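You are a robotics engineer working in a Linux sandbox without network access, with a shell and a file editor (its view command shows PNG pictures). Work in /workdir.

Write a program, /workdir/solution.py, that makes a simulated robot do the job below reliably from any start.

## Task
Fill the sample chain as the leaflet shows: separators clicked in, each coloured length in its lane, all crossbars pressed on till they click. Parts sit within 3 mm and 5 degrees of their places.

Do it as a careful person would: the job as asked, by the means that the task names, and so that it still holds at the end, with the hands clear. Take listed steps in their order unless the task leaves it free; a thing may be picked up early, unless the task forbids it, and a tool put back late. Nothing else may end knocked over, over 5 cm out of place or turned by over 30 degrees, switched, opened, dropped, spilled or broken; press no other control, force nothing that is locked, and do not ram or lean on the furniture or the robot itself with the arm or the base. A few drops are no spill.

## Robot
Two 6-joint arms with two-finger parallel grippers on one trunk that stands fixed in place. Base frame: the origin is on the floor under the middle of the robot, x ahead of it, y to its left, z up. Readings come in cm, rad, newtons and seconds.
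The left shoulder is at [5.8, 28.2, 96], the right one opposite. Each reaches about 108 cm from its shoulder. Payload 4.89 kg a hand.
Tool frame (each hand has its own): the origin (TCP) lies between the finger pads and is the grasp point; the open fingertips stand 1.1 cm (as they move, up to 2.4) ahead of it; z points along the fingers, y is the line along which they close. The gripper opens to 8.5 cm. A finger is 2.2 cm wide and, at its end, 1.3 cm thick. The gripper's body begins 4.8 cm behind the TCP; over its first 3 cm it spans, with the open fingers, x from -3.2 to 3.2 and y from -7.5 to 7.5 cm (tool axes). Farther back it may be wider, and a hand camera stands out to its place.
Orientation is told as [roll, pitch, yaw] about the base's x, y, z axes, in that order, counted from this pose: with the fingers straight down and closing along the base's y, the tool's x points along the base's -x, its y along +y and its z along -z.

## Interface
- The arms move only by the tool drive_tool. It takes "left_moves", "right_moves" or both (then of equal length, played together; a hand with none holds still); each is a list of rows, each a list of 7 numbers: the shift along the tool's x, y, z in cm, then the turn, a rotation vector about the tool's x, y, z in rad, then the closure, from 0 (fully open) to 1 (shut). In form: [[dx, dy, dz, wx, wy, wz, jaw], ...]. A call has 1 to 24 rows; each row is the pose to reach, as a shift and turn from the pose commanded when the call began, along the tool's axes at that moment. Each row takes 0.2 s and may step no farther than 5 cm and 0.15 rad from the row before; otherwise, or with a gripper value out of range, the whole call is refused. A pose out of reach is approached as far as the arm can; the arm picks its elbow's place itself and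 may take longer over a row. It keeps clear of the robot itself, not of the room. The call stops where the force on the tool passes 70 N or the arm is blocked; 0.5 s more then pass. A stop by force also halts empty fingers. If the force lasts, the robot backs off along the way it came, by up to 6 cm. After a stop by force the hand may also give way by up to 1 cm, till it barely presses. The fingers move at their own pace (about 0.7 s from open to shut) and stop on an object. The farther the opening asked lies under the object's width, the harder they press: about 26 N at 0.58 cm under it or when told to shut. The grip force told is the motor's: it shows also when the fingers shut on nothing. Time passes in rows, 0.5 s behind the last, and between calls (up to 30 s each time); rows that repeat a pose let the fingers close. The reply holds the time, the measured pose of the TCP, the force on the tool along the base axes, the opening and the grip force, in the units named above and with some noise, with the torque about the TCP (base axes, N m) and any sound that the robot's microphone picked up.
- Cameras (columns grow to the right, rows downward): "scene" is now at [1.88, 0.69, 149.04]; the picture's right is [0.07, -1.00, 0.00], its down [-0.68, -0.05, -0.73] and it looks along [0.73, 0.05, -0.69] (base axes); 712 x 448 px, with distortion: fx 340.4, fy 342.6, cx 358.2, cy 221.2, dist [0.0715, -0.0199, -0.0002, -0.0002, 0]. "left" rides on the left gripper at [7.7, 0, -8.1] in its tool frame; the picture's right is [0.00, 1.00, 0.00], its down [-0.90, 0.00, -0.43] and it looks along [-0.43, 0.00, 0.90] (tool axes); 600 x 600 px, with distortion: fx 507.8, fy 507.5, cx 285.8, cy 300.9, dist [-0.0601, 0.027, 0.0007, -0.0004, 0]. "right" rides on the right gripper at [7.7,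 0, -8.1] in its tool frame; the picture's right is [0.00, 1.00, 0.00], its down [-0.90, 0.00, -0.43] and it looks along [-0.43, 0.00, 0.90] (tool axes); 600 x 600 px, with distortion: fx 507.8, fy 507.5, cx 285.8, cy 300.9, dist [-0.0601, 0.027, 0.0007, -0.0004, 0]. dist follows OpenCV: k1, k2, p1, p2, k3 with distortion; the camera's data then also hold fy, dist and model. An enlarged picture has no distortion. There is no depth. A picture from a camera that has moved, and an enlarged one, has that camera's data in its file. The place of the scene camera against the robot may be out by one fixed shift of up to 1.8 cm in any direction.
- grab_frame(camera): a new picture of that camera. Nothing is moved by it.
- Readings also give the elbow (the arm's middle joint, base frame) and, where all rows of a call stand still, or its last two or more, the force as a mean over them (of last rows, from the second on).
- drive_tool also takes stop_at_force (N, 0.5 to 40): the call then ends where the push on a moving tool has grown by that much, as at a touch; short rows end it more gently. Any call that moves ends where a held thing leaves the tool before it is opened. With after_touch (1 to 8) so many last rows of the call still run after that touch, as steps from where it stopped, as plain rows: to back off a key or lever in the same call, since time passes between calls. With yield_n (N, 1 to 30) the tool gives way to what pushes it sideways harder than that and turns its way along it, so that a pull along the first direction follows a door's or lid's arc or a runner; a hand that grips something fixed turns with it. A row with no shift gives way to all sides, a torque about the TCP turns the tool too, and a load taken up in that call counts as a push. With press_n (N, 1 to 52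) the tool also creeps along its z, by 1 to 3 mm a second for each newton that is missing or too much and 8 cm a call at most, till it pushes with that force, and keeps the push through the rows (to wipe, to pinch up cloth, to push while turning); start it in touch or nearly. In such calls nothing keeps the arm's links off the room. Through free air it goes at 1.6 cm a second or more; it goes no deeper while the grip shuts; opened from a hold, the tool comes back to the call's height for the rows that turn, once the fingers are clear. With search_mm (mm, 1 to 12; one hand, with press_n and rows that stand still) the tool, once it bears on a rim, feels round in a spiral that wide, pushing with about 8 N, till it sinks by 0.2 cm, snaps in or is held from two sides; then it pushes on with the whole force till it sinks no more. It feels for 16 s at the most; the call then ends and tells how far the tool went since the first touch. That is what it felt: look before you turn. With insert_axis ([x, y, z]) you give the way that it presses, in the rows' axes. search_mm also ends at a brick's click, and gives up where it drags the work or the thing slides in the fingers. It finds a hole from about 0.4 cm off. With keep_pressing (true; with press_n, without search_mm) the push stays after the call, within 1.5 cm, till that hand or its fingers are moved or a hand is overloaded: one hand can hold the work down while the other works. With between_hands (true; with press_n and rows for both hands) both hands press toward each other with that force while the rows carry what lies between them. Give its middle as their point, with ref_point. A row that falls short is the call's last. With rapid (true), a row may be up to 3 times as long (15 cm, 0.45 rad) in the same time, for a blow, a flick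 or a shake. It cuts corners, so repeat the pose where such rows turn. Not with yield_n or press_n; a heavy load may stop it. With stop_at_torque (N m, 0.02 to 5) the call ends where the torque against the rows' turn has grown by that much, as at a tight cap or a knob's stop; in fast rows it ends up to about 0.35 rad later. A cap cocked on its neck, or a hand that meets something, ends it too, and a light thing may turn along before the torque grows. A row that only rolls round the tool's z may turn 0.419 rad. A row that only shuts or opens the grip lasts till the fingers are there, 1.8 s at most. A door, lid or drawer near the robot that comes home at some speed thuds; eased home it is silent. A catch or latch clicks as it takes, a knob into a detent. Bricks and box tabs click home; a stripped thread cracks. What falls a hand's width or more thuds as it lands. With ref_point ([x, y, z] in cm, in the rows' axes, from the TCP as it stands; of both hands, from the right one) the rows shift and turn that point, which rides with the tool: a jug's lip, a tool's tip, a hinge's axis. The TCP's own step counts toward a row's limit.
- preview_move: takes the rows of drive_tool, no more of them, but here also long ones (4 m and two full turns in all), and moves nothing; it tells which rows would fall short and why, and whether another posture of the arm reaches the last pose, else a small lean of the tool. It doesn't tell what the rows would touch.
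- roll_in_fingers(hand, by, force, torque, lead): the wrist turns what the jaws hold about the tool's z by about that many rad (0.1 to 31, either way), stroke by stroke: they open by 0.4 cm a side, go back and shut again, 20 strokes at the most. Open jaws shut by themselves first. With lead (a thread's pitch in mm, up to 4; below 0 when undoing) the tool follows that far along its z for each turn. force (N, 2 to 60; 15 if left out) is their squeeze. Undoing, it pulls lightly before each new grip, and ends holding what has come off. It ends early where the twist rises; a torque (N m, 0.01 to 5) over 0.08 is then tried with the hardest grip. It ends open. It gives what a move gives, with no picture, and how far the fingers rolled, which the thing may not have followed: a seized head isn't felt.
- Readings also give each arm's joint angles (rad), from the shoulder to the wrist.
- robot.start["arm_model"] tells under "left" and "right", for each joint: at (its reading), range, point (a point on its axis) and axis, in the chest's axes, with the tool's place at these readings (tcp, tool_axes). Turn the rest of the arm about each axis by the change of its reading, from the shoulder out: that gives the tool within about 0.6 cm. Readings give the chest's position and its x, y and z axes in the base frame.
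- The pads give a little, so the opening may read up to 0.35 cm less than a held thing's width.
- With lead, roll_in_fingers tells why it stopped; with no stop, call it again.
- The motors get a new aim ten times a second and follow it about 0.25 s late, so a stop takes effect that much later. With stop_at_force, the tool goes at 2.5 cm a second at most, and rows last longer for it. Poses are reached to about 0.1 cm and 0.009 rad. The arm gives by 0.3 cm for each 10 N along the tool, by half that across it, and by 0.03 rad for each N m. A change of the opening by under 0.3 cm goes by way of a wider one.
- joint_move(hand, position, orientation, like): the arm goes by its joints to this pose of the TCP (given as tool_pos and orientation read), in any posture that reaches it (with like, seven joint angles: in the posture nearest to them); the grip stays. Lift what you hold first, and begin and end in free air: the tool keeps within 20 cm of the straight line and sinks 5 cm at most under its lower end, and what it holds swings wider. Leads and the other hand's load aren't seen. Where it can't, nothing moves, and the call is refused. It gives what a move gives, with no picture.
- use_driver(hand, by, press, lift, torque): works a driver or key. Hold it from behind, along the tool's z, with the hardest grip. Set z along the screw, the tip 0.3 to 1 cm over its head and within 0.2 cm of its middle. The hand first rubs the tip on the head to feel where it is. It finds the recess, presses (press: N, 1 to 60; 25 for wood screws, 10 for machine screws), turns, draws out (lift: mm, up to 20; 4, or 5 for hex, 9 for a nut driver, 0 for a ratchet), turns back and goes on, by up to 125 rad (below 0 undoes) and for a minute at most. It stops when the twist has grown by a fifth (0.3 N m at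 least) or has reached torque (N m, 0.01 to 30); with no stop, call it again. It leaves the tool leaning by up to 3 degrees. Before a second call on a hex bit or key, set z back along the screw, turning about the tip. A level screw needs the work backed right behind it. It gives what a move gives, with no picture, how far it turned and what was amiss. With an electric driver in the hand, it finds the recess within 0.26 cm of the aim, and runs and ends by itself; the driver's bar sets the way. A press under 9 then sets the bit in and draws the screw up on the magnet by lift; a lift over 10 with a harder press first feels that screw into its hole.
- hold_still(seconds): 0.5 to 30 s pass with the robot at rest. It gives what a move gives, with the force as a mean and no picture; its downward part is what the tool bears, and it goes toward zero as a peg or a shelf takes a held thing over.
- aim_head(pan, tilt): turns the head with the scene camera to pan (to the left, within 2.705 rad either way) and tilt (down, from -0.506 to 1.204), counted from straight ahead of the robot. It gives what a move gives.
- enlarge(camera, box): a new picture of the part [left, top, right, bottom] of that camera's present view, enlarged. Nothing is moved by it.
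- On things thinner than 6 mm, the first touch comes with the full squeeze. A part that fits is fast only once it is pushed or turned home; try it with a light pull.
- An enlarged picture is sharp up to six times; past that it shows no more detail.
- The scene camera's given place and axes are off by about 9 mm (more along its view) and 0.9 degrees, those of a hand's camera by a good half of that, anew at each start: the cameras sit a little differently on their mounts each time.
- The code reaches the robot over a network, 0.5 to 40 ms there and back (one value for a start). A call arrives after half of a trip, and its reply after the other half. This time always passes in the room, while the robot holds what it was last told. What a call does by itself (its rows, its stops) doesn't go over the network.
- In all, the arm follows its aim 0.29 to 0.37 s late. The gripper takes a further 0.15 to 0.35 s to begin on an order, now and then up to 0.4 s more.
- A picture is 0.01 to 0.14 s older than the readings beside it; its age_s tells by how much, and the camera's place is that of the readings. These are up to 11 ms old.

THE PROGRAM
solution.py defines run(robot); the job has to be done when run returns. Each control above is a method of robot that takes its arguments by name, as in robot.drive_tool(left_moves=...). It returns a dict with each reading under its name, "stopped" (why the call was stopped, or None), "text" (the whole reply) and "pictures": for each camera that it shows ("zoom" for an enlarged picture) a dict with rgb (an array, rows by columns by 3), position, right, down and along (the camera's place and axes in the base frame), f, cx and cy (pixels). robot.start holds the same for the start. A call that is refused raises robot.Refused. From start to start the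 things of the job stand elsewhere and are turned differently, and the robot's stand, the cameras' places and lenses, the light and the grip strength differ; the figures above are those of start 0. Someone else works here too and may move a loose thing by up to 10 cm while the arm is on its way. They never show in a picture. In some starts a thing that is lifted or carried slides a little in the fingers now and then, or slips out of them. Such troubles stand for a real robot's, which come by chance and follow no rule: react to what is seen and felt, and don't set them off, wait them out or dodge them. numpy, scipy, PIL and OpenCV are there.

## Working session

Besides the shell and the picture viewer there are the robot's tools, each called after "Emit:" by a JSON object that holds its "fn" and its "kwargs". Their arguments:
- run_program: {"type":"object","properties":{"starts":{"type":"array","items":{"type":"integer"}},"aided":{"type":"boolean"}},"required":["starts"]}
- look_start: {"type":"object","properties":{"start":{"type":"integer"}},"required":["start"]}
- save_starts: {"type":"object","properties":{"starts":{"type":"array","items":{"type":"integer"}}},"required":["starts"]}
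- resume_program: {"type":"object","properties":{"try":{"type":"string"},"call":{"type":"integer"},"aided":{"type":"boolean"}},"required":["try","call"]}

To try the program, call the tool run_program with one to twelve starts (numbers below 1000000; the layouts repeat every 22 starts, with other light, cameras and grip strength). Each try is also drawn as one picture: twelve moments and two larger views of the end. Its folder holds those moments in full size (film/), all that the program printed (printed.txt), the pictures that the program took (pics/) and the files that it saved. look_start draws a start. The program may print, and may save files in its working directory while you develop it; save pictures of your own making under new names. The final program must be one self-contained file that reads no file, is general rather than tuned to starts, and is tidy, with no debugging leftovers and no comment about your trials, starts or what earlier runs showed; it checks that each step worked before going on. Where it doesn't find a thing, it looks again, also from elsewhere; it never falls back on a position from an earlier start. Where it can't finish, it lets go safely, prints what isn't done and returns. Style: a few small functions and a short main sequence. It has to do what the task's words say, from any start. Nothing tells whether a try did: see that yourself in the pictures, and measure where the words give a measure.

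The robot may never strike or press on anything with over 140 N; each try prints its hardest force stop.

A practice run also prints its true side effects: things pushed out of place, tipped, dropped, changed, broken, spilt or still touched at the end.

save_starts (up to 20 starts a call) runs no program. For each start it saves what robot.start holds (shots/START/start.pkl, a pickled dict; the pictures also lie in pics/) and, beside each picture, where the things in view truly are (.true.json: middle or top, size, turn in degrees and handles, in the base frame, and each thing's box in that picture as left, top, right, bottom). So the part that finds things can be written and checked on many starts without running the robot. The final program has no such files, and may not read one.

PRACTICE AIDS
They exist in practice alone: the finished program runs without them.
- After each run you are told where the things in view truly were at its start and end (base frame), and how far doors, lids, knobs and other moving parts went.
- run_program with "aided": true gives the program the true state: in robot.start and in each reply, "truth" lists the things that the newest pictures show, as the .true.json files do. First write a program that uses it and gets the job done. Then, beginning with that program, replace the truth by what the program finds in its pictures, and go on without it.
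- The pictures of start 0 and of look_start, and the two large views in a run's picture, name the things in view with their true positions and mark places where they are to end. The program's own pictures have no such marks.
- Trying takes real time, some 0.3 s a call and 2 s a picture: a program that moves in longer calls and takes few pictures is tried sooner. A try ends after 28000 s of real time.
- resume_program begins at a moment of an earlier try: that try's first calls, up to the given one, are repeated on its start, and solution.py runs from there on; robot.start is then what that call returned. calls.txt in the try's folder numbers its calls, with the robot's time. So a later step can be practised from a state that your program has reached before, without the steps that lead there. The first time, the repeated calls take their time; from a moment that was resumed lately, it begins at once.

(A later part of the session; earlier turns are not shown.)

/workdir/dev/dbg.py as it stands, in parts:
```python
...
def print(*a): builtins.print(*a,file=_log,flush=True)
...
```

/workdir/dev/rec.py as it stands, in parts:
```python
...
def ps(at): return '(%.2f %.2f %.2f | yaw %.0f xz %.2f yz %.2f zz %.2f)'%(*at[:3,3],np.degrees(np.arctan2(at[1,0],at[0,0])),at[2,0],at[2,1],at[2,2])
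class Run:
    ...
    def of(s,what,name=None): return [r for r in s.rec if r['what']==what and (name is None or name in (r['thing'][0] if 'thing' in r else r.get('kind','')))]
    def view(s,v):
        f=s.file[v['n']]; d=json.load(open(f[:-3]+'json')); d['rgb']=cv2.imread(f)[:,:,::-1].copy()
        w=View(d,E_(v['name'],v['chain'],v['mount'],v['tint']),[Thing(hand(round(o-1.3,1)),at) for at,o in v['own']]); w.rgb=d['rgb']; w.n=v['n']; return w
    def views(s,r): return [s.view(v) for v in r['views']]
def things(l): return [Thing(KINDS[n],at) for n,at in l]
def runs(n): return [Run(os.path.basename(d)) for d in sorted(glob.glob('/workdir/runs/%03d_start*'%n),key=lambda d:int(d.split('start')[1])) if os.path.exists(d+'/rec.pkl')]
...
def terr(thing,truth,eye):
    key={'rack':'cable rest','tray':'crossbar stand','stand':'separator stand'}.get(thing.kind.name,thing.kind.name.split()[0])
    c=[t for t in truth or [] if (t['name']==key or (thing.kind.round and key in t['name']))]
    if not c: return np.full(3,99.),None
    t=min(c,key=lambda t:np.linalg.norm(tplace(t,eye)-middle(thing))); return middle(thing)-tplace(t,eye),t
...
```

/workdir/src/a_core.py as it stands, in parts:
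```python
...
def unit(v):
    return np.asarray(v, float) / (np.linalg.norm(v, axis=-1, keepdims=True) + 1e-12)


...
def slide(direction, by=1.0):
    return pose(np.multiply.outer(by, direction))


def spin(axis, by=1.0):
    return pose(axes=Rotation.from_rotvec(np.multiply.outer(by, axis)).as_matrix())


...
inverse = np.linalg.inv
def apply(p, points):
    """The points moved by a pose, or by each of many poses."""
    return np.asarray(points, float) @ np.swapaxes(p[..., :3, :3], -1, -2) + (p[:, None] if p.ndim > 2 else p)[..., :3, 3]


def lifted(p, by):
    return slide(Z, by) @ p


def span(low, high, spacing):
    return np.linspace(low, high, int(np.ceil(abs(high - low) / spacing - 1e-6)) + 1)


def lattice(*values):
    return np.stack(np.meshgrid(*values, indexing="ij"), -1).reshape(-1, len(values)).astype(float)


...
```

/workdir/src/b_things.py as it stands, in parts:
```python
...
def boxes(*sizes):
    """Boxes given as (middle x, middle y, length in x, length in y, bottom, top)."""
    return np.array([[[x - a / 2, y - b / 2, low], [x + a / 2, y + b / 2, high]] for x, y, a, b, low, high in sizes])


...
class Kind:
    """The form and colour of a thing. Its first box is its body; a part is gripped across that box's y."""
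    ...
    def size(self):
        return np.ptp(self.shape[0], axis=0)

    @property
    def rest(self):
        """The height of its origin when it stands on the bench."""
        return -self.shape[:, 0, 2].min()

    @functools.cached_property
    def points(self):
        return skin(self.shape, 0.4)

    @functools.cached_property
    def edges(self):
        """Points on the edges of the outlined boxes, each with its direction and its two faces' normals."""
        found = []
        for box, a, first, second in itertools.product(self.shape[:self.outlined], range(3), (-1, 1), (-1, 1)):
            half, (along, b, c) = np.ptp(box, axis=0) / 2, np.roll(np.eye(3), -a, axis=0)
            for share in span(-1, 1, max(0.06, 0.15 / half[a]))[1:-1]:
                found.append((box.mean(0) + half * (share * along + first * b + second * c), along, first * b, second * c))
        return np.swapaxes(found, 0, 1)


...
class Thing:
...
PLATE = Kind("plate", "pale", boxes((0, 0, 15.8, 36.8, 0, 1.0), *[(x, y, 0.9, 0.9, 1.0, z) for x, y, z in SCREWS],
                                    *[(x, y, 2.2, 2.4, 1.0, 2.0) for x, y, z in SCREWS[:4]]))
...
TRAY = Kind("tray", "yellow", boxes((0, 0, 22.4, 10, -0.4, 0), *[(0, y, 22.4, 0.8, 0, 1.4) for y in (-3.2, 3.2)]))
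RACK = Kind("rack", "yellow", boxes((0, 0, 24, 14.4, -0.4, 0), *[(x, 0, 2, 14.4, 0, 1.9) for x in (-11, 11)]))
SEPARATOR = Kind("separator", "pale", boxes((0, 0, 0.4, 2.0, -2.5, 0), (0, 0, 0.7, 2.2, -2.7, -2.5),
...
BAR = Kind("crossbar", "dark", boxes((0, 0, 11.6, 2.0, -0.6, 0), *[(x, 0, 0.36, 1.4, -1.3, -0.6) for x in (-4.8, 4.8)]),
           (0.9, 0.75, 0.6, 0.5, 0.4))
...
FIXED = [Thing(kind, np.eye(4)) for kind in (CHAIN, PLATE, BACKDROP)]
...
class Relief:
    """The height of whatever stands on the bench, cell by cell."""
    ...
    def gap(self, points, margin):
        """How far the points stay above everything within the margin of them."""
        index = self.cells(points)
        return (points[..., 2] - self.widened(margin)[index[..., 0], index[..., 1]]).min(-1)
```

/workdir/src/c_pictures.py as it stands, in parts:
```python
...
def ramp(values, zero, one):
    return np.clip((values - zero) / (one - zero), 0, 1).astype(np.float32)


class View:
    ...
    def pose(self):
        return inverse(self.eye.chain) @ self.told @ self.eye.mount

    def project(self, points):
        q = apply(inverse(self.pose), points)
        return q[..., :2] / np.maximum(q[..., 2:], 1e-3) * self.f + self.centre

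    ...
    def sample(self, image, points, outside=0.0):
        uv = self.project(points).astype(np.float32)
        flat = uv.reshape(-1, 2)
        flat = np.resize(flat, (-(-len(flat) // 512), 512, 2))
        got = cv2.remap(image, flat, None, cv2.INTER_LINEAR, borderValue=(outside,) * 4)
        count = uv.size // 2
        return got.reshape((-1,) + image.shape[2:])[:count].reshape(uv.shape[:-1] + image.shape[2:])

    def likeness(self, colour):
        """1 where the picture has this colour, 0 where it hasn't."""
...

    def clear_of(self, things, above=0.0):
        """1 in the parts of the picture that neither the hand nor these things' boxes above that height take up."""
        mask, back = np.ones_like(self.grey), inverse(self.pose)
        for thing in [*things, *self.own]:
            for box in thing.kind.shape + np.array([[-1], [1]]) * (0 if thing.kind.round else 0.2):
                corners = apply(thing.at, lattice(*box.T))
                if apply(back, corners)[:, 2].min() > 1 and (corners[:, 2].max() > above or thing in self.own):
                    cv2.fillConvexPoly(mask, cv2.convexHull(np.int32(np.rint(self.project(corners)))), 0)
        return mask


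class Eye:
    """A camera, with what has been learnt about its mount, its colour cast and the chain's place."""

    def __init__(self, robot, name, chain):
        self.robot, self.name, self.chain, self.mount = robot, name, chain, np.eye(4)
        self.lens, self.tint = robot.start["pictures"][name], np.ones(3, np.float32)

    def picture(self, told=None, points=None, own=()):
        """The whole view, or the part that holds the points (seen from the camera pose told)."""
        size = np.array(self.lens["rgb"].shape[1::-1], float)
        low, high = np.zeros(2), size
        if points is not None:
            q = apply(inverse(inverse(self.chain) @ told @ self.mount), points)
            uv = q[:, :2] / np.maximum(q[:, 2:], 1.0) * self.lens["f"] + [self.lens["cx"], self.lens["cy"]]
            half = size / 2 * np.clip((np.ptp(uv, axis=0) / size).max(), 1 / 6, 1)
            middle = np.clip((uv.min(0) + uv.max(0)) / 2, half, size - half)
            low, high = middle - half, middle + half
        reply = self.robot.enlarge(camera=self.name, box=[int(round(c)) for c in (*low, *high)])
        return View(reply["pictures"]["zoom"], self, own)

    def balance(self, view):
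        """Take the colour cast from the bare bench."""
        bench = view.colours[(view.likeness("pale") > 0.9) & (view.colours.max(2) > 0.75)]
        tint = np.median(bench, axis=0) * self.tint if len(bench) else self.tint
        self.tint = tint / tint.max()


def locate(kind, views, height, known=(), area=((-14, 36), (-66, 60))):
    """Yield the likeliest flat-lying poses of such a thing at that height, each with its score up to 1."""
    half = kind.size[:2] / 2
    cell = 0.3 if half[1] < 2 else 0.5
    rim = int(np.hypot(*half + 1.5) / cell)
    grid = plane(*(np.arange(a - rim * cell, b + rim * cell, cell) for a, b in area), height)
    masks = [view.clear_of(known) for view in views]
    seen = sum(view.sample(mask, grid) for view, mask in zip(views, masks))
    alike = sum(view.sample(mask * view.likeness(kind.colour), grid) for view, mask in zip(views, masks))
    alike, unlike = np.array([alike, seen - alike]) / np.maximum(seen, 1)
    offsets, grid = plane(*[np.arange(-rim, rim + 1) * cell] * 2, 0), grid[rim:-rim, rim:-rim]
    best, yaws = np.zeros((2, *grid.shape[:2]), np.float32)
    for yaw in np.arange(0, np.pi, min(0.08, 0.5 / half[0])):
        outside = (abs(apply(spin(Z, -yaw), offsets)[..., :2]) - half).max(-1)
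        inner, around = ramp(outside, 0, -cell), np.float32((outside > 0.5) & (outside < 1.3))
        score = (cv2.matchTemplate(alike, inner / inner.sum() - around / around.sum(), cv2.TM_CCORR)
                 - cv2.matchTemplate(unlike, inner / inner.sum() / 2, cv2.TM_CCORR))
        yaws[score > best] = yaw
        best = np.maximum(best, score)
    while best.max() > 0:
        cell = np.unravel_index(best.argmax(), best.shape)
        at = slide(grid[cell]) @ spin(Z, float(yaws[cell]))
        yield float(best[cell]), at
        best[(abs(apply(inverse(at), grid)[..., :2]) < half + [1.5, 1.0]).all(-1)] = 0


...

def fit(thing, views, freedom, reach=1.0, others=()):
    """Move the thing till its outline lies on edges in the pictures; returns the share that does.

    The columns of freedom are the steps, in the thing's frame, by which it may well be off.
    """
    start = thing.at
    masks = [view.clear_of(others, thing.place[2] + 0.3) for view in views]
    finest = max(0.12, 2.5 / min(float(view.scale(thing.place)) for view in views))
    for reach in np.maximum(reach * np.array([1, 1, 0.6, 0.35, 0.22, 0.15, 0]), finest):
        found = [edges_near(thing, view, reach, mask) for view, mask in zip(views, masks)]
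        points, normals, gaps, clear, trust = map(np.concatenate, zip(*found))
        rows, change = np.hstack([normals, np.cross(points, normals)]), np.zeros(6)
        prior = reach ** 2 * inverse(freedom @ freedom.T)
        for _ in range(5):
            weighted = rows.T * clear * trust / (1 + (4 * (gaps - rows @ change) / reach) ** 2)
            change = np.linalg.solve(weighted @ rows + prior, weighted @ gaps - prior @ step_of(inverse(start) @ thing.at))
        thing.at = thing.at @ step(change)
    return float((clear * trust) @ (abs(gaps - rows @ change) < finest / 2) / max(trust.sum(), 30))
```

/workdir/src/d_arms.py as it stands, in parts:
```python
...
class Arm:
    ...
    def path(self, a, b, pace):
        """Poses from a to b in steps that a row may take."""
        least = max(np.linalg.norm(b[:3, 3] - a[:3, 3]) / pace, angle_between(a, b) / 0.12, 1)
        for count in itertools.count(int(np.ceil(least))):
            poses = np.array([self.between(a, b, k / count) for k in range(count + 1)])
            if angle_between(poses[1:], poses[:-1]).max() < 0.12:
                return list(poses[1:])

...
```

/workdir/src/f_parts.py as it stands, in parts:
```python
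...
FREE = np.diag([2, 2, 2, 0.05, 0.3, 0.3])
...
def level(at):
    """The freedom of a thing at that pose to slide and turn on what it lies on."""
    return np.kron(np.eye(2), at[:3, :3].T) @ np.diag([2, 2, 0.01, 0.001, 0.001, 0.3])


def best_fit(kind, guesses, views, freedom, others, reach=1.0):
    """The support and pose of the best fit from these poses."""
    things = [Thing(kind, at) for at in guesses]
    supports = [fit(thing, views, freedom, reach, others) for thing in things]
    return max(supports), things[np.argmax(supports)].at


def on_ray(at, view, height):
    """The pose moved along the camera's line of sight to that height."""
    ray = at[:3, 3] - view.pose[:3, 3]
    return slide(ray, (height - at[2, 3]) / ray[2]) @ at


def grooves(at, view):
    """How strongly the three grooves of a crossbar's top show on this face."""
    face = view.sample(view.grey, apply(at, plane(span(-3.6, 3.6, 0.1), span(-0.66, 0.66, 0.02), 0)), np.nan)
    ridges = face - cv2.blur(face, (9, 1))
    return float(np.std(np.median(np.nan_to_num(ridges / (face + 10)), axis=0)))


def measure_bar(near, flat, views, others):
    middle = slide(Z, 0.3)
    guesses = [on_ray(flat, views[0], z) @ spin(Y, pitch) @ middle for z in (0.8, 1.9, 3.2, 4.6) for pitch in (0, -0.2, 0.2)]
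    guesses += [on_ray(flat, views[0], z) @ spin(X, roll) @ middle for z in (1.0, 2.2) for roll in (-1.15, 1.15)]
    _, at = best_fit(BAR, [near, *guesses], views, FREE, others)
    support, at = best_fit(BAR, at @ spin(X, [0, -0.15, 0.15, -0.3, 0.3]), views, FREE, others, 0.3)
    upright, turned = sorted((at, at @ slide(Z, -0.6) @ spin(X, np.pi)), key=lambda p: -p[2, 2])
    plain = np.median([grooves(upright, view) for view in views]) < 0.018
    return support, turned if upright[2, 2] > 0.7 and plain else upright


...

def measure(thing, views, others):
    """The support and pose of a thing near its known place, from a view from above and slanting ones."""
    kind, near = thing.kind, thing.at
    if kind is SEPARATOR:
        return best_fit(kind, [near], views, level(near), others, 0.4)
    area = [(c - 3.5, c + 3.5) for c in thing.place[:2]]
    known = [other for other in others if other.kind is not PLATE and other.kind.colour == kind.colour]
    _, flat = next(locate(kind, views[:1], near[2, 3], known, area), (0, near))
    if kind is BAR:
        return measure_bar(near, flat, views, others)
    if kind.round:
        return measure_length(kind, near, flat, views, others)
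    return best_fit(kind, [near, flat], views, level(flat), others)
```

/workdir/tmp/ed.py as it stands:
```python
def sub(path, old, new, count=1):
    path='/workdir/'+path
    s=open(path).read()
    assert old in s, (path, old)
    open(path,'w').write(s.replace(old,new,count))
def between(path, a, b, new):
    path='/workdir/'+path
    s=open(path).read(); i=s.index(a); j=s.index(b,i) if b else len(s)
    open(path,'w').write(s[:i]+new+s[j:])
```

View /workdir/tmp/v.png

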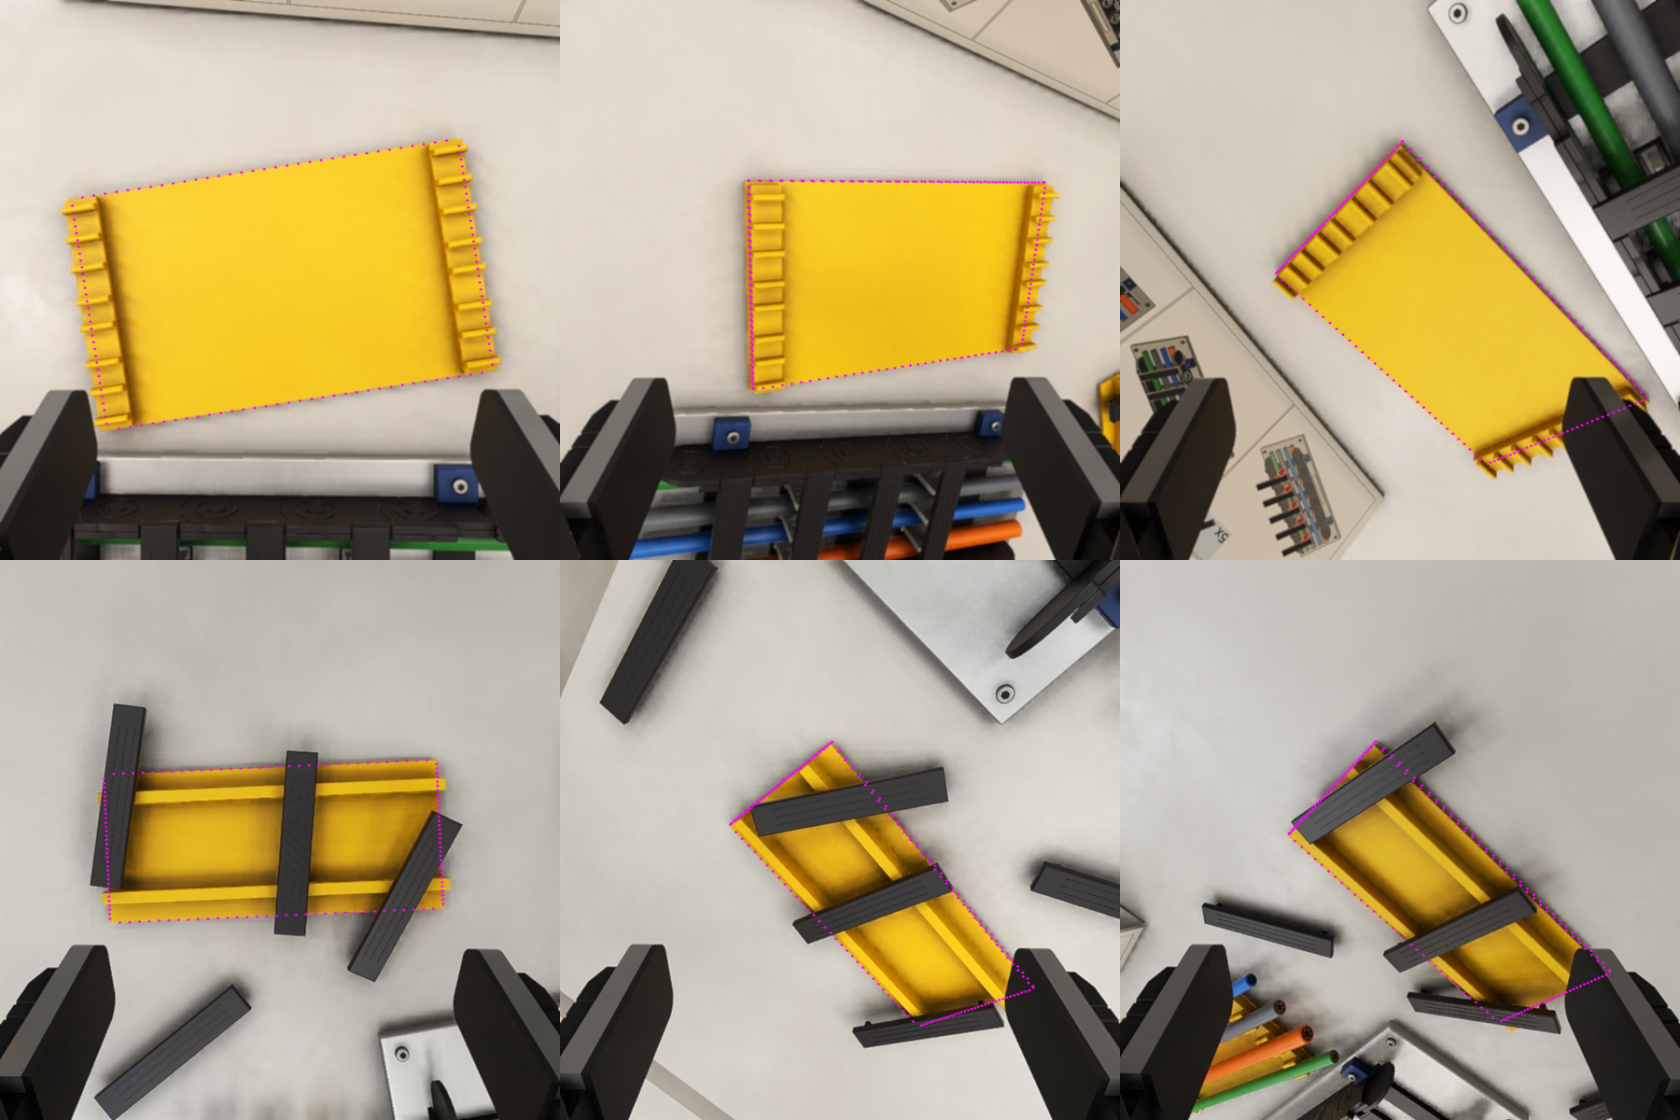

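```bash
cd /workdir; cp -r src dev/src_v2; cat tmp/ed.py; cat > tmp/e.py <<'E'
import sys; sys.path.insert(0,'tmp')
from ed import *
c='src/c_pictures.py'
between(c,'    def clear_of(','class Eye:','''    def clear_of(self, things, above=0.0, colour=None):
        """1 where the picture shows neither the hand, nor things of that colour, nor any above that height."""
        mask, back = np.ones_like(self.grey), inverse(self.pose)
        for thing in [*things, *self.own]:
            always = thing in self.own or thing.kind.colour == colour
            for box in thing.kind.shape + np.array([[-1], [1]]) * (0 if thing.kind.round else 0.2):
                corners = apply(thing.at, lattice(*box.T))
                if apply(back, corners)[:, 2].min() > 1 and (always or corners[:, 2].max() > above):
                    cv2.fillConvexPoly(mask, cv2.convexHull(np.int32(np.rint(self.project(corners)))), 0)
        return mask


''')
sub(c,'masks = [view.clear_of(known) for view in views]','masks = [view.clear_of(known, height + 0.3, kind.colour) for view in views]')
sub(c,"area=((-14, 36), (-66, 60))","area=((-14, 33), (-66, 66))")
sub(c,'''    return float((clear * trust) @ (abs(gaps - rows @ change) < finest / 2) / max(trust.sum(), 30))''',
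'''    support = (clear * trust) @ (abs(gaps - rows @ change) < finest / 2) / max(trust.sum(), 30)
    return float(support * ramp(coloured_share(thing, views, masks), 0.4, 0.8))''')
sub(c,'def fit(thing','''def coloured_share(thing, views, masks):
    """How much of the thing's place in the pictures has its colour."""
    core = apply(thing.at, thing.kind.core)
    shown = np.array([view.sample(mask, core) for view, mask in zip(views, masks)])
    return np.sum(shown * [view.sample(view.likeness(thing.kind.colour), core) for view in views]) / (shown.sum() + 1)


def fit(thing''')
b='src/b_things.py'
sub(b,'''    @functools.cached_property
    def edges(self):''','''    @functools.cached_property
    def core(self):
        """Points well within its body."""
        return self.shape[0].mean(0) + self.size * lattice(*(span(-0.35, 0.35, 0.5 / s) for s in self.size))

    @functools.cached_property
    def edges(self):''')
sub(b,'''RACK = Kind("rack", "yellow", boxes((0, 0, 24, 14.4, -0.4, 0), *[(x, 0, 2, 14.4, 0, 1.9) for x in (-11, 11)]))''',
'''RACK = Kind("rack", "yellow", boxes((0, 0, 24.4, 14.4, -0.4, 0), *[(x, 0, 2.2, 14.4, 0, 1.7) for x in (-11.1, 11.1)]))''')
f='src/f_parts.py'
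between(f,'def measure_bar(','def measure(thing','''def rested(kind, at, relief):
    """The pose in which the part would come to rest if it were let down where it is."""
    middle = kind.shape[0].mean(0)
    lengthwise = unit(at[:3, 0] * [1, 1, 0])
    across = np.cross(Z, lengthwise) * (1 if kind.round else np.sign(at[2, 2]))
    flat = pose(apply(at, middle), np.column_stack([lengthwise, across, np.cross(lengthwise, across)]))
    pitch, roll = lattice(span(-0.36, 0.36, 0.012), [0] if kind.round else span(-0.45, 0.45, 0.09)).T
    poses = flat @ spin(Y, pitch) @ spin(X, roll) @ slide(-middle)
    gaps = relief.gap(apply(poses, footing(kind)), 0)
    best = np.argmax(gaps - 0.1 * abs(pitch) - 0.05 * abs(roll))
    return lifted(poses[best], -gaps[best])


def footing(kind):
    """The part's skin, a little shrunk so that what only stands beside it doesn't count."""
    return kind.points * [0.97, 0.3 if kind.round else 0.85, 1]


def right_way_up(at, views):
    """A crossbar's pose, turned over if its upper face shows no grooves."""
    upright, turned = sorted((at, at @ slide(Z, -0.6) @ spin(X, np.pi)), key=lambda p: -p[2, 2])
    plain = np.median([grooves(upright, view) for view in views]) < 0.018
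    return turned if upright[2, 2] > 0.7 and plain else upright


def measure_part(kind, near, flat, views, others):
    """Fit a crossbar or a length at any height and slope; a pose that rests on known things is preferred."""
    heights, slope = ((0.8, 2.2, 3.8, 5.6), 0.1) if kind.round else ((1.1, 2.2, 3.5, 4.9), 0.2)
    guesses = [on_ray(flat, views[0], z) @ spin(Y, pitch) for z in heights for pitch in (0, -slope, slope)]
    if kind is BAR:
        guesses += [on_ray(flat, views[0], z) @ spin(X, roll) for z in (1.2, 2.3) for roll in (-1.15, 1.15)]
    support, at = best_fit(kind, [near, *guesses], views, FREE, others)
    if kind is BAR:
        at = right_way_up(at, views)
    else:
        across = unit(np.cross(Z, at[:3, 0]))
        at = pose(at[:3, 3], np.column_stack([at[:3, 0], across, np.cross(at[:3, 0], across)]))
    relief = Relief(others)
    if abs(at[2, 1]) < 0.65:
        low = rested(kind, at, relief)
        low_support, low = best_fit(kind, [low], views, level(low), others, 0.5)
        if low_support > support - 0.15:
            return low_support, low
    return support * (Relief(other for other in others if other in FIXED).gap(apply(at, footing(kind)), 0) > -0.5), at


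''')
between(f,'    known = [other for other in others if other.kind is not PLATE','    return best_fit(kind, [near, flat]','''    _, flat = next(locate(kind, views[:1], near[2, 3], others, area), (0, near))
    if kind.depths:
        return measure_part(kind, near, flat, views, others)
''')
E
python3 tmp/e.py; cat > tmp/b.py <<'E'
exec(open('/workdir/dev/rec.py').read())
part=int(sys.argv[1]); k=0
for R in runs(16):
    last={}
    for r in R.of('measure'):
        name=r['thing'][0]; key=(name,tuple(np.round(r['result'][1][:2,3]/1.5)),r['views'][0]['name'])
        last[key]=last.get(key,0)+1
        if last[key]>(2 if name=='crossbar' else 1) or name=='separator': continue
        k+=1
        if k%2!=part: continue
        vs=R.views(r); t=time.time(); th=things([r['thing']])[0]; s,at=measure(th,vs,FIXED+[o for o in things(r['others'])][3:]); e,T=terr(Thing(th.kind,at),r['truth'],vs[0].eye)
        print(R.name[-1],r['n'],name[:6],'%.2f->%.2f'%(r['result'][0],s),ps(at),e,T and T['tilt'],'%.1fs'%(time.time()-t),flush=True)
E
(OMP_NUM_THREADS=1 timeout 500 python3 tmp/b.py 0 > tmp/b0.txt & OMP_NUM_THREADS=1 timeout 500 python3 tmp/b.py 1 > tmp/b1.txt; wait); cat tmp/b0.txt tmp/b1.txt | sort -k3,3 -k1,1 -k2,2n | cut -c1-130
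```

```text
def sub(path, old, new, count=1):
    path='/workdir/'+path
    s=open(path).read()
    assert old in s, (path, old)
    open(path,'w').write(s.replace(old,new,count))
def between(path, a, b, new):
    path='/workdir/'+path
    s=open(path).read(); i=s.index(a); j=s.index(b,i) if b else len(s)
    open(path,'w').write(s[:i]+new+s[j:])
0 46 blue l 1.00->1.00 (23.72 0.09 2.10 | yaw 99 xz -0.00 yz 0.00 zz 1.00) [ 0.11 -0.14  0.1 ] 0 3.6s
0 1056 blue l 0.98->0.96 (-1.23 -0.02 2.20 | yaw 89 xz -0.00 yz 0.00 zz 1.00) [ 0.06 -0.16  0.  ] 23 4.4s
1 45 blue l 0.99->0.99 (24.04 1.91 2.04 | yaw 76 xz -0.00 yz 0.00 zz 1.00) [0.05 0.09 0.04] 0 4.7s
2 45 blue l 1.00->1.00 (22.59 6.13 1.98 | yaw 89 xz -0.00 yz 0.00 zz 1.00) [-0.04 -0.07 -0.02] 0 3.3s
2 430 blue l 0.96->0.97 (-1.49 0.04 2.20 | yaw 90 xz 0.00 yz -0.00 zz 1.00) [ 0.01 -0.06  0.  ] 0 3.1s
0 111 crossb 0.84->0.83 (23.94 -32.06 1.30 | yaw 150 xz -0.00 yz 0.00 zz 1.00) [ 0.02 -0.01  0.05] 0 4.1s
0 118 crossb 0.78->0.76 (-0.29 -13.08 2.30 | yaw 88 xz -0.00 yz -0.00 zz 1.00) [ 0.01 -0.    0.05] 0 4.6s
0 125 crossb 0.83->0.72 (-6.01 -32.23 2.04 | yaw 109 xz -0.16 yz 0.00 zz 0.99) [-0.    0.06 -0.  ] 9 2.9s
0 132 crossb 0.46->0.19 (0.34 -28.11 3.20 | yaw 123 xz -0.01 yz 0.90 zz 0.44) [-2.37  3.55  1.21] 0 3.2s
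0 141 crossb 0.58->0.00 (-6.84 -3.01 1.00 | yaw 90 xz -0.00 yz -0.00 zz -1.00) [-6.44  9.95  0.05] 0 2.7s
0 151 crossb 0.52->0.13 (4.69 -5.02 6.08 | yaw 91 xz 0.06 yz 0.09 zz 0.99) [4.93 8.09 3.83] 0 2.8s
0 160 crossb 0.46->0.00 (0.01 4.92 2.65 | yaw -179 xz 0.03 yz -0.88 zz 0.48) [ 0.39 18.45  0.74] 0 3.0s
0 192 crossb 0.76->0.81 (2.23 -32.01 2.40 | yaw 123 xz -0.00 yz 0.00 zz 1.00) [ 0.   -0.04  0.05] 0 3.6s
0 199 crossb 0.80->0.78 (-0.31 -13.08 2.30 | yaw 88 xz -0.00 yz 0.00 zz 1.00) [-0.01  0.    0.05] 0 4.6s
0 290 crossb 0.87->0.85 (23.95 -32.09 1.30 | yaw 150 xz -0.00 yz -0.00 zz 1.00) [ 0.02 -0.04  0.05] 0 3.4s
0 304 crossb 0.84->0.75 (-6.02 -32.24 2.04 | yaw 109 xz -0.16 yz -0.00 zz 0.99) [-0.02  0.05 -0.  ] 9 4.1s
0 311 crossb 0.45->0.18 (0.36 -28.16 3.21 | yaw 123 xz -0.01 yz 0.90 zz 0.44) [-2.35  3.49  1.23] 0 4.2s
0 320 crossb 0.57->0.00 (-6.86 -3.18 1.00 | yaw 90 xz 0.00 yz -0.00 zz -1.00) [-6.46  9.78  0.05] 0 3.3s
0 327 crossb 0.00->0.00 (-0.05 -0.72 2.71 | yaw 180 xz -0.01 yz -0.91 zz 0.42) [ 0.35 12.83  0.83] 0 3.7s
0 337 crossb 0.30->0.00 (1.92 -10.89 0.81 | yaw 0 xz -0.01 yz 0.91 zz 0.42) [ 2.21  2.77 -1.06] 0 3.4s
0 367 crossb 0.77->0.81 (2.22 -31.99 2.41 | yaw 123 xz -0.00 yz 0.00 zz 1.00) [-0.   -0.02  0.06] 0 3.7s
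0 484 crossb 0.43->0.00 (0.43 -5.74 1.76 | yaw -0 xz 0.01 yz -0.01 zz -1.00) [0.72 7.33 0.81] 0 2.7s
0 493 crossb 0.46->0.00 (0.73 4.94 2.66 | yaw -179 xz 0.03 yz -0.88 zz 0.48) [ 1.11 18.47  0.75] 0 2.8s
0 503 crossb 0.00->0.00 (-7.17 -28.81 1.51 | yaw 109 xz -0.16 yz 0.00 zz 0.99) [-1.17  3.48 -0.54] 9 3.7s
0 526 crossb 0.82->0.80 (2.22 -32.01 2.41 | yaw 123 xz -0.00 yz -0.00 zz 1.00) [-0.   -0.04  0.06] 0 3.6s
0 557 crossb 0.63->0.00 (-6.85 -4.14 1.00 | yaw 90 xz -0.00 yz 0.00 zz -1.00) [-9.65 17.92  1.05] 0 3.2s
0 573 crossb 0.65->0.00 (-6.86 -4.09 1.00 | yaw 90 xz -0.00 yz -0.00 zz -1.00) [-9.66 17.97  1.05] 0 4.5s
0 587 crossb 0.60->0.00 (-4.87 -0.77 4.30 | yaw 90 xz -0.01 yz 0.02 zz 1.00) [-7.68 21.29  3.05] 0 3.6s
0 604 crossb 0.65->0.00 (-6.81 -5.97 1.81 | yaw 90 xz -0.14 yz 0.00 zz -0.99) [-9.72 16.3   1.85] 0 2.6s
0 619 crossb 0.64->0.00 (-6.83 -5.47 1.81 | yaw 90 xz -0.14 yz -0.00 zz -0.99) [-9.74 16.8   1.85] 0 3.9s
0 636 crossb 0.65->0.00 (-6.52 -5.86 4.63 | yaw 90 xz -0.00 yz 0.43 zz -0.90) [-9.72 16.32  4.62] 0 3.7s
0 653 crossb 0.59->0.00 (-6.36 -5.87 4.77 | yaw 85 xz 0.05 yz 0.43 zz -0.90) [-9.56 16.3   4.75] 0 3.0s
0 683 crossb 0.51->0.00 (-6.56 -5.84 4.63 | yaw 90 xz -0.00 yz 0.43 zz -0.90) [-9.75 16.34  4.62] 0 2.8s
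0 753 crossb 0.88->0.84 (2.93 -22.19 1.30 | yaw 180 xz -0.00 yz 0.00 zz 1.00) [ 0.02 -0.02  0.05] 0 3.6s
0 782 crossb 0.41->0.00 (-6.90 -3.16 1.00 | yaw 90 xz -0.00 yz -0.00 zz -1.00) [-9.69 18.9   1.05] 0 2.8s
0 801 crossb 0.43->0.00 (0.39 5.52 1.45 | yaw 2 xz 0.11 yz -0.01 zz -0.99) [-2.48 27.57  1.5 ] 0 3.8s
0 825 crossb 0.82->0.80 (2.22 -32.01 2.41 | yaw 123 xz 0.00 yz 0.00 zz 1.00) [ 0.   -0.04  0.06] 0 4.0s
0 841 crossb 0.57->0.00 (37.23 55.78 0.07 | yaw 90 xz -0.01 yz 0.90 zz 0.44) [33.85 77.84 -0.81] 0 4.4s
0 1122 crossb 0.85->0.82 (2.94 -22.21 1.30 | yaw -0 xz 0.00 yz -0.00 zz 1.00) [ 0.03 -0.03  0.05] 0 3.6s
1 129 crossb 0.79->0.79 (21.75 -36.96 2.47 | yaw 72 xz -0.00 yz 0.04 zz 1.00) [-0.01  0.12  0.12] 0 4.2s
1 136 crossb 0.85->0.85 (11.21 -32.04 2.42 | yaw 76 xz -0.00 yz 0.03 zz 1.00) [0.05 0.12 0.07] 0 4.2s
1 143 crossb 0.90->0.90 (21.50 -20.01 1.30 | yaw 29 xz -0.00 yz 0.00 zz 1.00) [0.04 0.06 0.05] 0 3.1s
1 150 crossb 0.83->0.79 (-9.35 -28.82 1.30 | yaw 89 xz 0.00 yz 0.00 zz 1.00) [0.01 0.   0.05] 0 3.2s
1 157 crossb 0.88->0.81 (5.21 -27.34 2.36 | yaw 55 xz -0.20 yz -0.01 zz 0.98) [-0.01  0.09  0.03] 13 4.7s
1 418 crossb 0.78->0.78 (21.74 -36.97 2.48 | yaw 72 xz -0.00 yz 0.03 zz 1.00) [-0.01  0.11  0.13] 0 3.9s
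1 425 crossb 0.76->0.77 (11.17 -32.05 2.45 | yaw 76 xz -0.00 yz 0.00 zz 1.00) [0.03 0.1  0.1 ] 0 2.8s
1 432 crossb 0.91->0.90 (21.47 -20.02 1.30 | yaw 29 xz -0.00 yz -0.00 zz 1.00) [0.02 0.06 0.05] 0 3.2s
1 439 crossb 0.82->0.80 (5.18 -27.33 2.33 | yaw 55 xz -0.20 yz -0.03 zz 0.98) [-0.02  0.1  -0.01] 13 2.5s
1 447 crossb 0.83->0.80 (-9.34 -28.80 1.30 | yaw 89 xz 0.00 yz 0.00 zz 1.00) [0.01 0.03 0.05] 0 2.9s
1 579 crossb 0.78->0.78 (21.73 -36.95 2.46 | yaw 72 xz -0.01 yz 0.03 zz 1.00) [-0.01  0.13  0.11] 0 3.3s
1 901 crossb 0.79->0.79 (21.75 -36.97 2.45 | yaw 72 xz -0.00 yz 0.03 zz 1.00) [0.   0.11 0.1 ] 0 2.5s
2 118 crossb 0.86->0.89 (15.13 -42.49 0.00 | yaw 45 xz -0.00 yz -0.00 zz -1.00) [0.01 0.03 0.05] 180 2.5s
2 126 crossb 0.85->0.85 (-9.89 -20.30 1.16 | yaw 86 xz -0.01 yz -0.92 zz 0.39) [0.04 0.04 0.  ] 66 2.4s
2 133 crossb 0.82->0.00 (28.75 -28.80 1.34 | yaw 20 xz -0.00 yz 0.04 zz 1.00) [-0.04  0.11  0.09] 0 2.9s
2 142 crossb 0.45->0.00 (37.19 55.20 0.58 | yaw 90 xz 0.00 yz 0.91 zz 0.41) [ 8.02 84.12 -0.29] 0 2.3s
2 150 crossb 0.35->0.00 (-8.28 -12.64 1.31 | yaw 90 xz -0.01 yz 0.91 zz 0.42) [0.46 7.74 0.14] 66 2.5s
2 157 crossb 0.81->0.81 (15.12 -27.60 2.15 | yaw 71 xz -0.18 yz -0.00 zz 0.98) [0.   0.11 0.01] 10 3.1s
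2 164 crossb 0.00->0.79 (15.09 -27.57 2.22 | yaw 71 xz -0.18 yz -0.05 zz 0.98) [0.   0.13 0.08] 10 2.0s
2 207 crossb 0.81->0.79 (2.64 -34.25 2.41 | yaw 80 xz -0.00 yz 0.00 zz 1.00) [0.04 0.1  0.06] 0 2.6s
2 553 crossb 0.79->0.79 (2.61 -34.23 2.41 | yaw 80 xz -0.00 yz -0.00 zz 1.00) [0.02 0.12 0.06] 0 2.1s
2 574 crossb 0.81->0.79 (9.05 -21.90 1.30 | yaw -0 xz 0.00 yz 0.00 zz 1.00) [-0.02  0.04  0.05] 0 2.6s
2 596 crossb 0.81->0.75 (9.04 -21.93 1.30 | yaw 0 xz 0.00 yz 0.00 zz 1.00) [-0.03  0.01  0.05] 0 2.6s
2 646 crossb 0.86->0.86 (-10.04 -20.22 1.18 | yaw 86 xz -0.01 yz -0.92 zz 0.40) [ 0.04 -0.1   0.02] 66 2.5s
2 661 crossb 0.88->0.78 (-11.46 -20.12 0.00 | yaw 88 xz 0.00 yz 0.00 zz -1.00) [ 0.02 -0.06  0.05] 180 2.5s
2 729 crossb 0.92->0.80 (15.13 -42.50 0.00 | yaw 45 xz -0.00 yz -0.00 zz -1.00) [0.01 0.02 0.05] 180 2.2s
2 736 crossb 0.90->0.89 (-10.52 -19.80 0.00 | yaw 92 xz 0.00 yz 0.00 zz -1.00) [0.01 0.08 0.05] 180 2.8s
2 744 crossb 0.89->0.00 (28.76 -28.79 1.36 | yaw 20 xz -0.00 yz 0.02 zz 1.00) [-0.03  0.11  0.11] 0 2.6s
2 791 crossb 0.90->0.88 (-10.69 -19.73 0.00 | yaw 92 xz 0.00 yz 0.00 zz -1.00) [-0.01 -0.07  0.05] 180 2.2s
2 853 crossb 0.59->0.53 (10.00 -47.46 -0.00 | yaw 45 xz 0.00 yz -0.00 zz -1.00) [0.46 0.58 0.05] 180 2.2s
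2 921 crossb 0.88->0.86 (9.21 -47.51 0.00 | yaw 52 xz -0.00 yz 0.00 zz -1.00) [-0.02  0.02  0.05] 180 2.1s
2 971 crossb 0.98->0.97 (9.22 -47.51 0.00 | yaw 52 xz -0.00 yz -0.00 zz -1.00) [-0.01  0.03  0.05] 180 2.3s
2 1029 crossb 0.89->0.87 (25.05 -28.78 1.30 | yaw 20 xz -0.00 yz 0.00 zz 1.00) [-0.03  0.11  0.05] 0 2.2s
0 64 green  0.98->0.98 (13.07 -1.63 2.00 | yaw 99 xz -0.00 yz 0.00 zz 1.00) [ 0.06 -0.16 -0.  ] 0 5.1s
0 1085 green  0.95->0.94 (3.89 -0.07 2.20 | yaw 90 xz 0.00 yz -0.00 zz 1.00) [ 0.08 -0.2   0.  ] 0 3.4s
1 68 green  0.96->0.96 (13.55 4.49 2.08 | yaw 76 xz -0.00 yz 0.00 zz 1.00) [0.06 0.05 0.08] 0 5.1s
2 70 green  0.98->0.97 (11.80 6.30 2.02 | yaw 89 xz 0.00 yz 0.00 zz 1.00) [-0.03 -0.05  0.02] 0 3.7s
2 475 green  0.85->0.86 (3.78 0.03 2.20 | yaw 91 xz 0.00 yz -0.00 zz 1.00) [-0.03 -0.05  0.  ] 0 3.3s
0 52 grey l 0.94->0.94 (20.20 -0.45 2.24 | yaw 99 xz 0.00 yz 0.00 zz 1.00) [ 0.09 -0.08  0.14] 0 4.7s
0 1016 grey l 0.76->0.75 (1.49 0.03 2.30 | yaw 90 xz -0.00 yz 0.00 zz 1.00) [ 0.08 -0.11  0.  ] 22 4.7s
1 53 grey l 0.86->0.86 (20.54 2.76 2.19 | yaw 76 xz 0.00 yz 0.00 zz 1.00) [0.05 0.03 0.09] 0 4.5s
2 51 grey l 0.91->0.90 (19.00 6.15 2.08 | yaw 89 xz -0.00 yz 0.00 zz 1.00) [-0.02 -0.07 -0.02] 0 4.5s
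2 401 grey l 0.67->0.66 (1.33 0.06 2.30 | yaw 90 xz 0.00 yz 0.00 zz 1.00) [ 0.02 -0.04  0.  ] 22 3.5s
0 58 orange 0.99->0.98 (14.69 10.44 2.29 | yaw 101 xz -0.00 yz 0.00 zz 1.00) [ 0.07 -0.1   0.09] 0 5.2s
0 1112 orange 0.86->0.93 (-4.02 -0.04 2.40 | yaw 90 xz -0.00 yz 0.00 zz 1.00) [ 0.07 -0.18  0.  ] 0 3.7s
1 61 orange 0.97->0.97 (17.05 3.64 2.26 | yaw 76 xz -0.00 yz 0.00 zz 1.00) [0.06 0.   0.06] 0 3.7s
2 61 orange 1.00->0.97 (-1.32 -5.01 2.40 | yaw 93 xz -0.00 yz -0.00 zz 1.00) [-0.05  0.05  0.  ] 0 3.0s
2 216 orange 0.97->0.96 (-1.36 -5.03 2.40 | yaw 93 xz 0.00 yz -0.00 zz 1.00) [-0.04 -0.13  0.  ] 0 2.7s
2 483 orange 1.00->1.00 (14.88 37.98 0.80 | yaw -180 xz 0.00 yz -0.00 zz 1.00) [ 0.01 -0.06  0.  ] 0 3.6s
2 507 orange 0.88->0.86 (-3.86 -0.19 2.40 | yaw 91 xz 0.00 yz -0.00 zz 1.00) [-0.07 -0.1   0.  ] 0 2.7s
2 525 orange 0.93->0.90 (-3.85 0.05 2.40 | yaw 91 xz -0.00 yz 0.00 zz 1.00) [-0.06  0.02  0.  ] 0 3.9s
0 89 rack 0.51->0.51 (18.38 -0.76 0.40 | yaw 99 xz -0.00 yz -0.00 zz 1.00) [ 0.08 -0.09  0.05] 0 0.8s
0 99 rack 0.18->0.05 (12.45 -2.71 0.40 | yaw 100 xz 0.00 yz 0.00 zz 1.00) [-5.94 -1.96  0.05] 0 1.1s
0 105 rack 0.13->0.00 (28.68 -4.68 0.40 | yaw 6 xz -0.00 yz -0.00 zz 1.00) [10.29 -3.92  0.05] 0 1.2s
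0 182 rack 0.57->0.54 (18.39 -0.81 0.40 | yaw 99 xz -0.00 yz -0.00 zz 1.00) [ 0.08 -0.14  0.05] 0 0.6s
0 1260 rack 0.50->0.46 (14.37 -6.44 0.40 | yaw 9 xz 0.00 yz -0.00 zz 1.00) [-4.02 -5.68  0.05] 0 1.3s
0 1269 rack 0.45->0.49 (12.70 3.35 0.40 | yaw 9 xz 0.00 yz 0.00 zz 1.00) [99. 99. 99.] None 1.1s
1 114 rack 0.32->0.20 (13.80 -30.43 0.40 | yaw 172 xz 0.00 yz 0.00 zz 1.00) [99. 99. 99.] None 1.4s
1 121 rack 0.64->0.71 (18.85 3.45 0.40 | yaw 76 xz -0.00 yz 0.00 zz 1.00) [0.06 0.32 0.05] 0 1.0s
2 95 rack 0.48->0.56 (17.19 6.19 0.40 | yaw 89 xz 0.00 yz 0.00 zz 1.00) [-0.04 -0.13  0.05] 0 0.8s
2 102 rack 0.22->0.17 (8.27 1.37 0.40 | yaw -0 xz 0.00 yz -0.00 zz 1.00) [99. 99. 99.] None 0.6s
2 192 rack 0.26->0.29 (10.95 6.33 0.40 | yaw 89 xz -0.00 yz -0.00 zz 1.00) [-6.28  0.01  0.05] 0 0.6s
2 199 rack 0.24->0.03 (22.02 7.63 0.40 | yaw 120 xz -0.00 yz 0.00 zz 1.00) [4.79 1.3  0.05] 0 0.7s
2 714 rack 0.22->0.21 (9.67 1.37 0.40 | yaw 179 xz -0.00 yz 0.00 zz 1.00) [-7.56 -4.96  0.05] 0 0.8s
2 721 rack 0.42->0.45 (12.35 11.32 0.40 | yaw 179 xz -0.00 yz -0.00 zz 1.00) [99. 99. 99.] None 0.7s
2 771 rack 0.17->0.55 (12.20 1.33 0.40 | yaw 179 xz -0.00 yz 0.00 zz 1.00) [-5.03 -5.    0.05] 0 0.9s
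2 781 rack 0.27->0.12 (17.09 -4.00 0.40 | yaw 89 xz 0.00 yz -0.00 zz 1.00) [99. 99. 99.] None 0.7s
2 954 rack 0.22->0.54 (12.19 1.33 0.40 | yaw 179 xz -0.00 yz 0.00 zz 1.00) [-5.04 -5.    0.05] 0 0.6s
0 72 stand 0.71->0.71 (-0.66 28.26 0.60 | yaw 150 xz -0.00 yz 0.00 zz 1.00) [ 0.12 -0.08  0.  ] 0 0.7s
1 77 stand 0.82->0.82 (13.19 30.95 0.60 | yaw 27 xz 0.00 yz 0.00 zz 1.00) [ 0.02 -0.03 -0.  ] 0 0.5s
2 77 stand 0.73->0.73 (1.79 27.54 0.60 | yaw 4 xz -0.00 yz 0.00 zz 1.00) [-0.03 -0.05  0.  ] 0 0.5s
0 80 tray 0.67->0.68 (2.19 -34.75 0.40 | yaw 27 xz -0.00 yz -0.00 zz 1.00) [0.06 0.03 0.  ] 0 1.1s
1 86 tray 0.54->0.53 (12.58 -32.47 0.40 | yaw 172 xz 0.00 yz -0.00 zz 1.00) [ 0.04 -0.01  0.  ] 0 0.9s
1 96 tray 0.46->0.50 (16.89 4.83 0.40 | yaw 76 xz 0.00 yz 0.00 zz 1.00) [99. 99. 99.] None 1.2s
1 106 tray 0.24->0.04 (18.23 -30.82 0.40 | yaw 66 xz 0.00 yz -0.00 zz 1.00) [ 5.7   1.64 -0.  ] 0 0.7s
2 85 tray 0.70->0.70 (6.86 -32.21 0.40 | yaw 176 xz -0.00 yz 0.00 zz 1.00) [-0.04  0.03  0.  ] 0 0.7s
```

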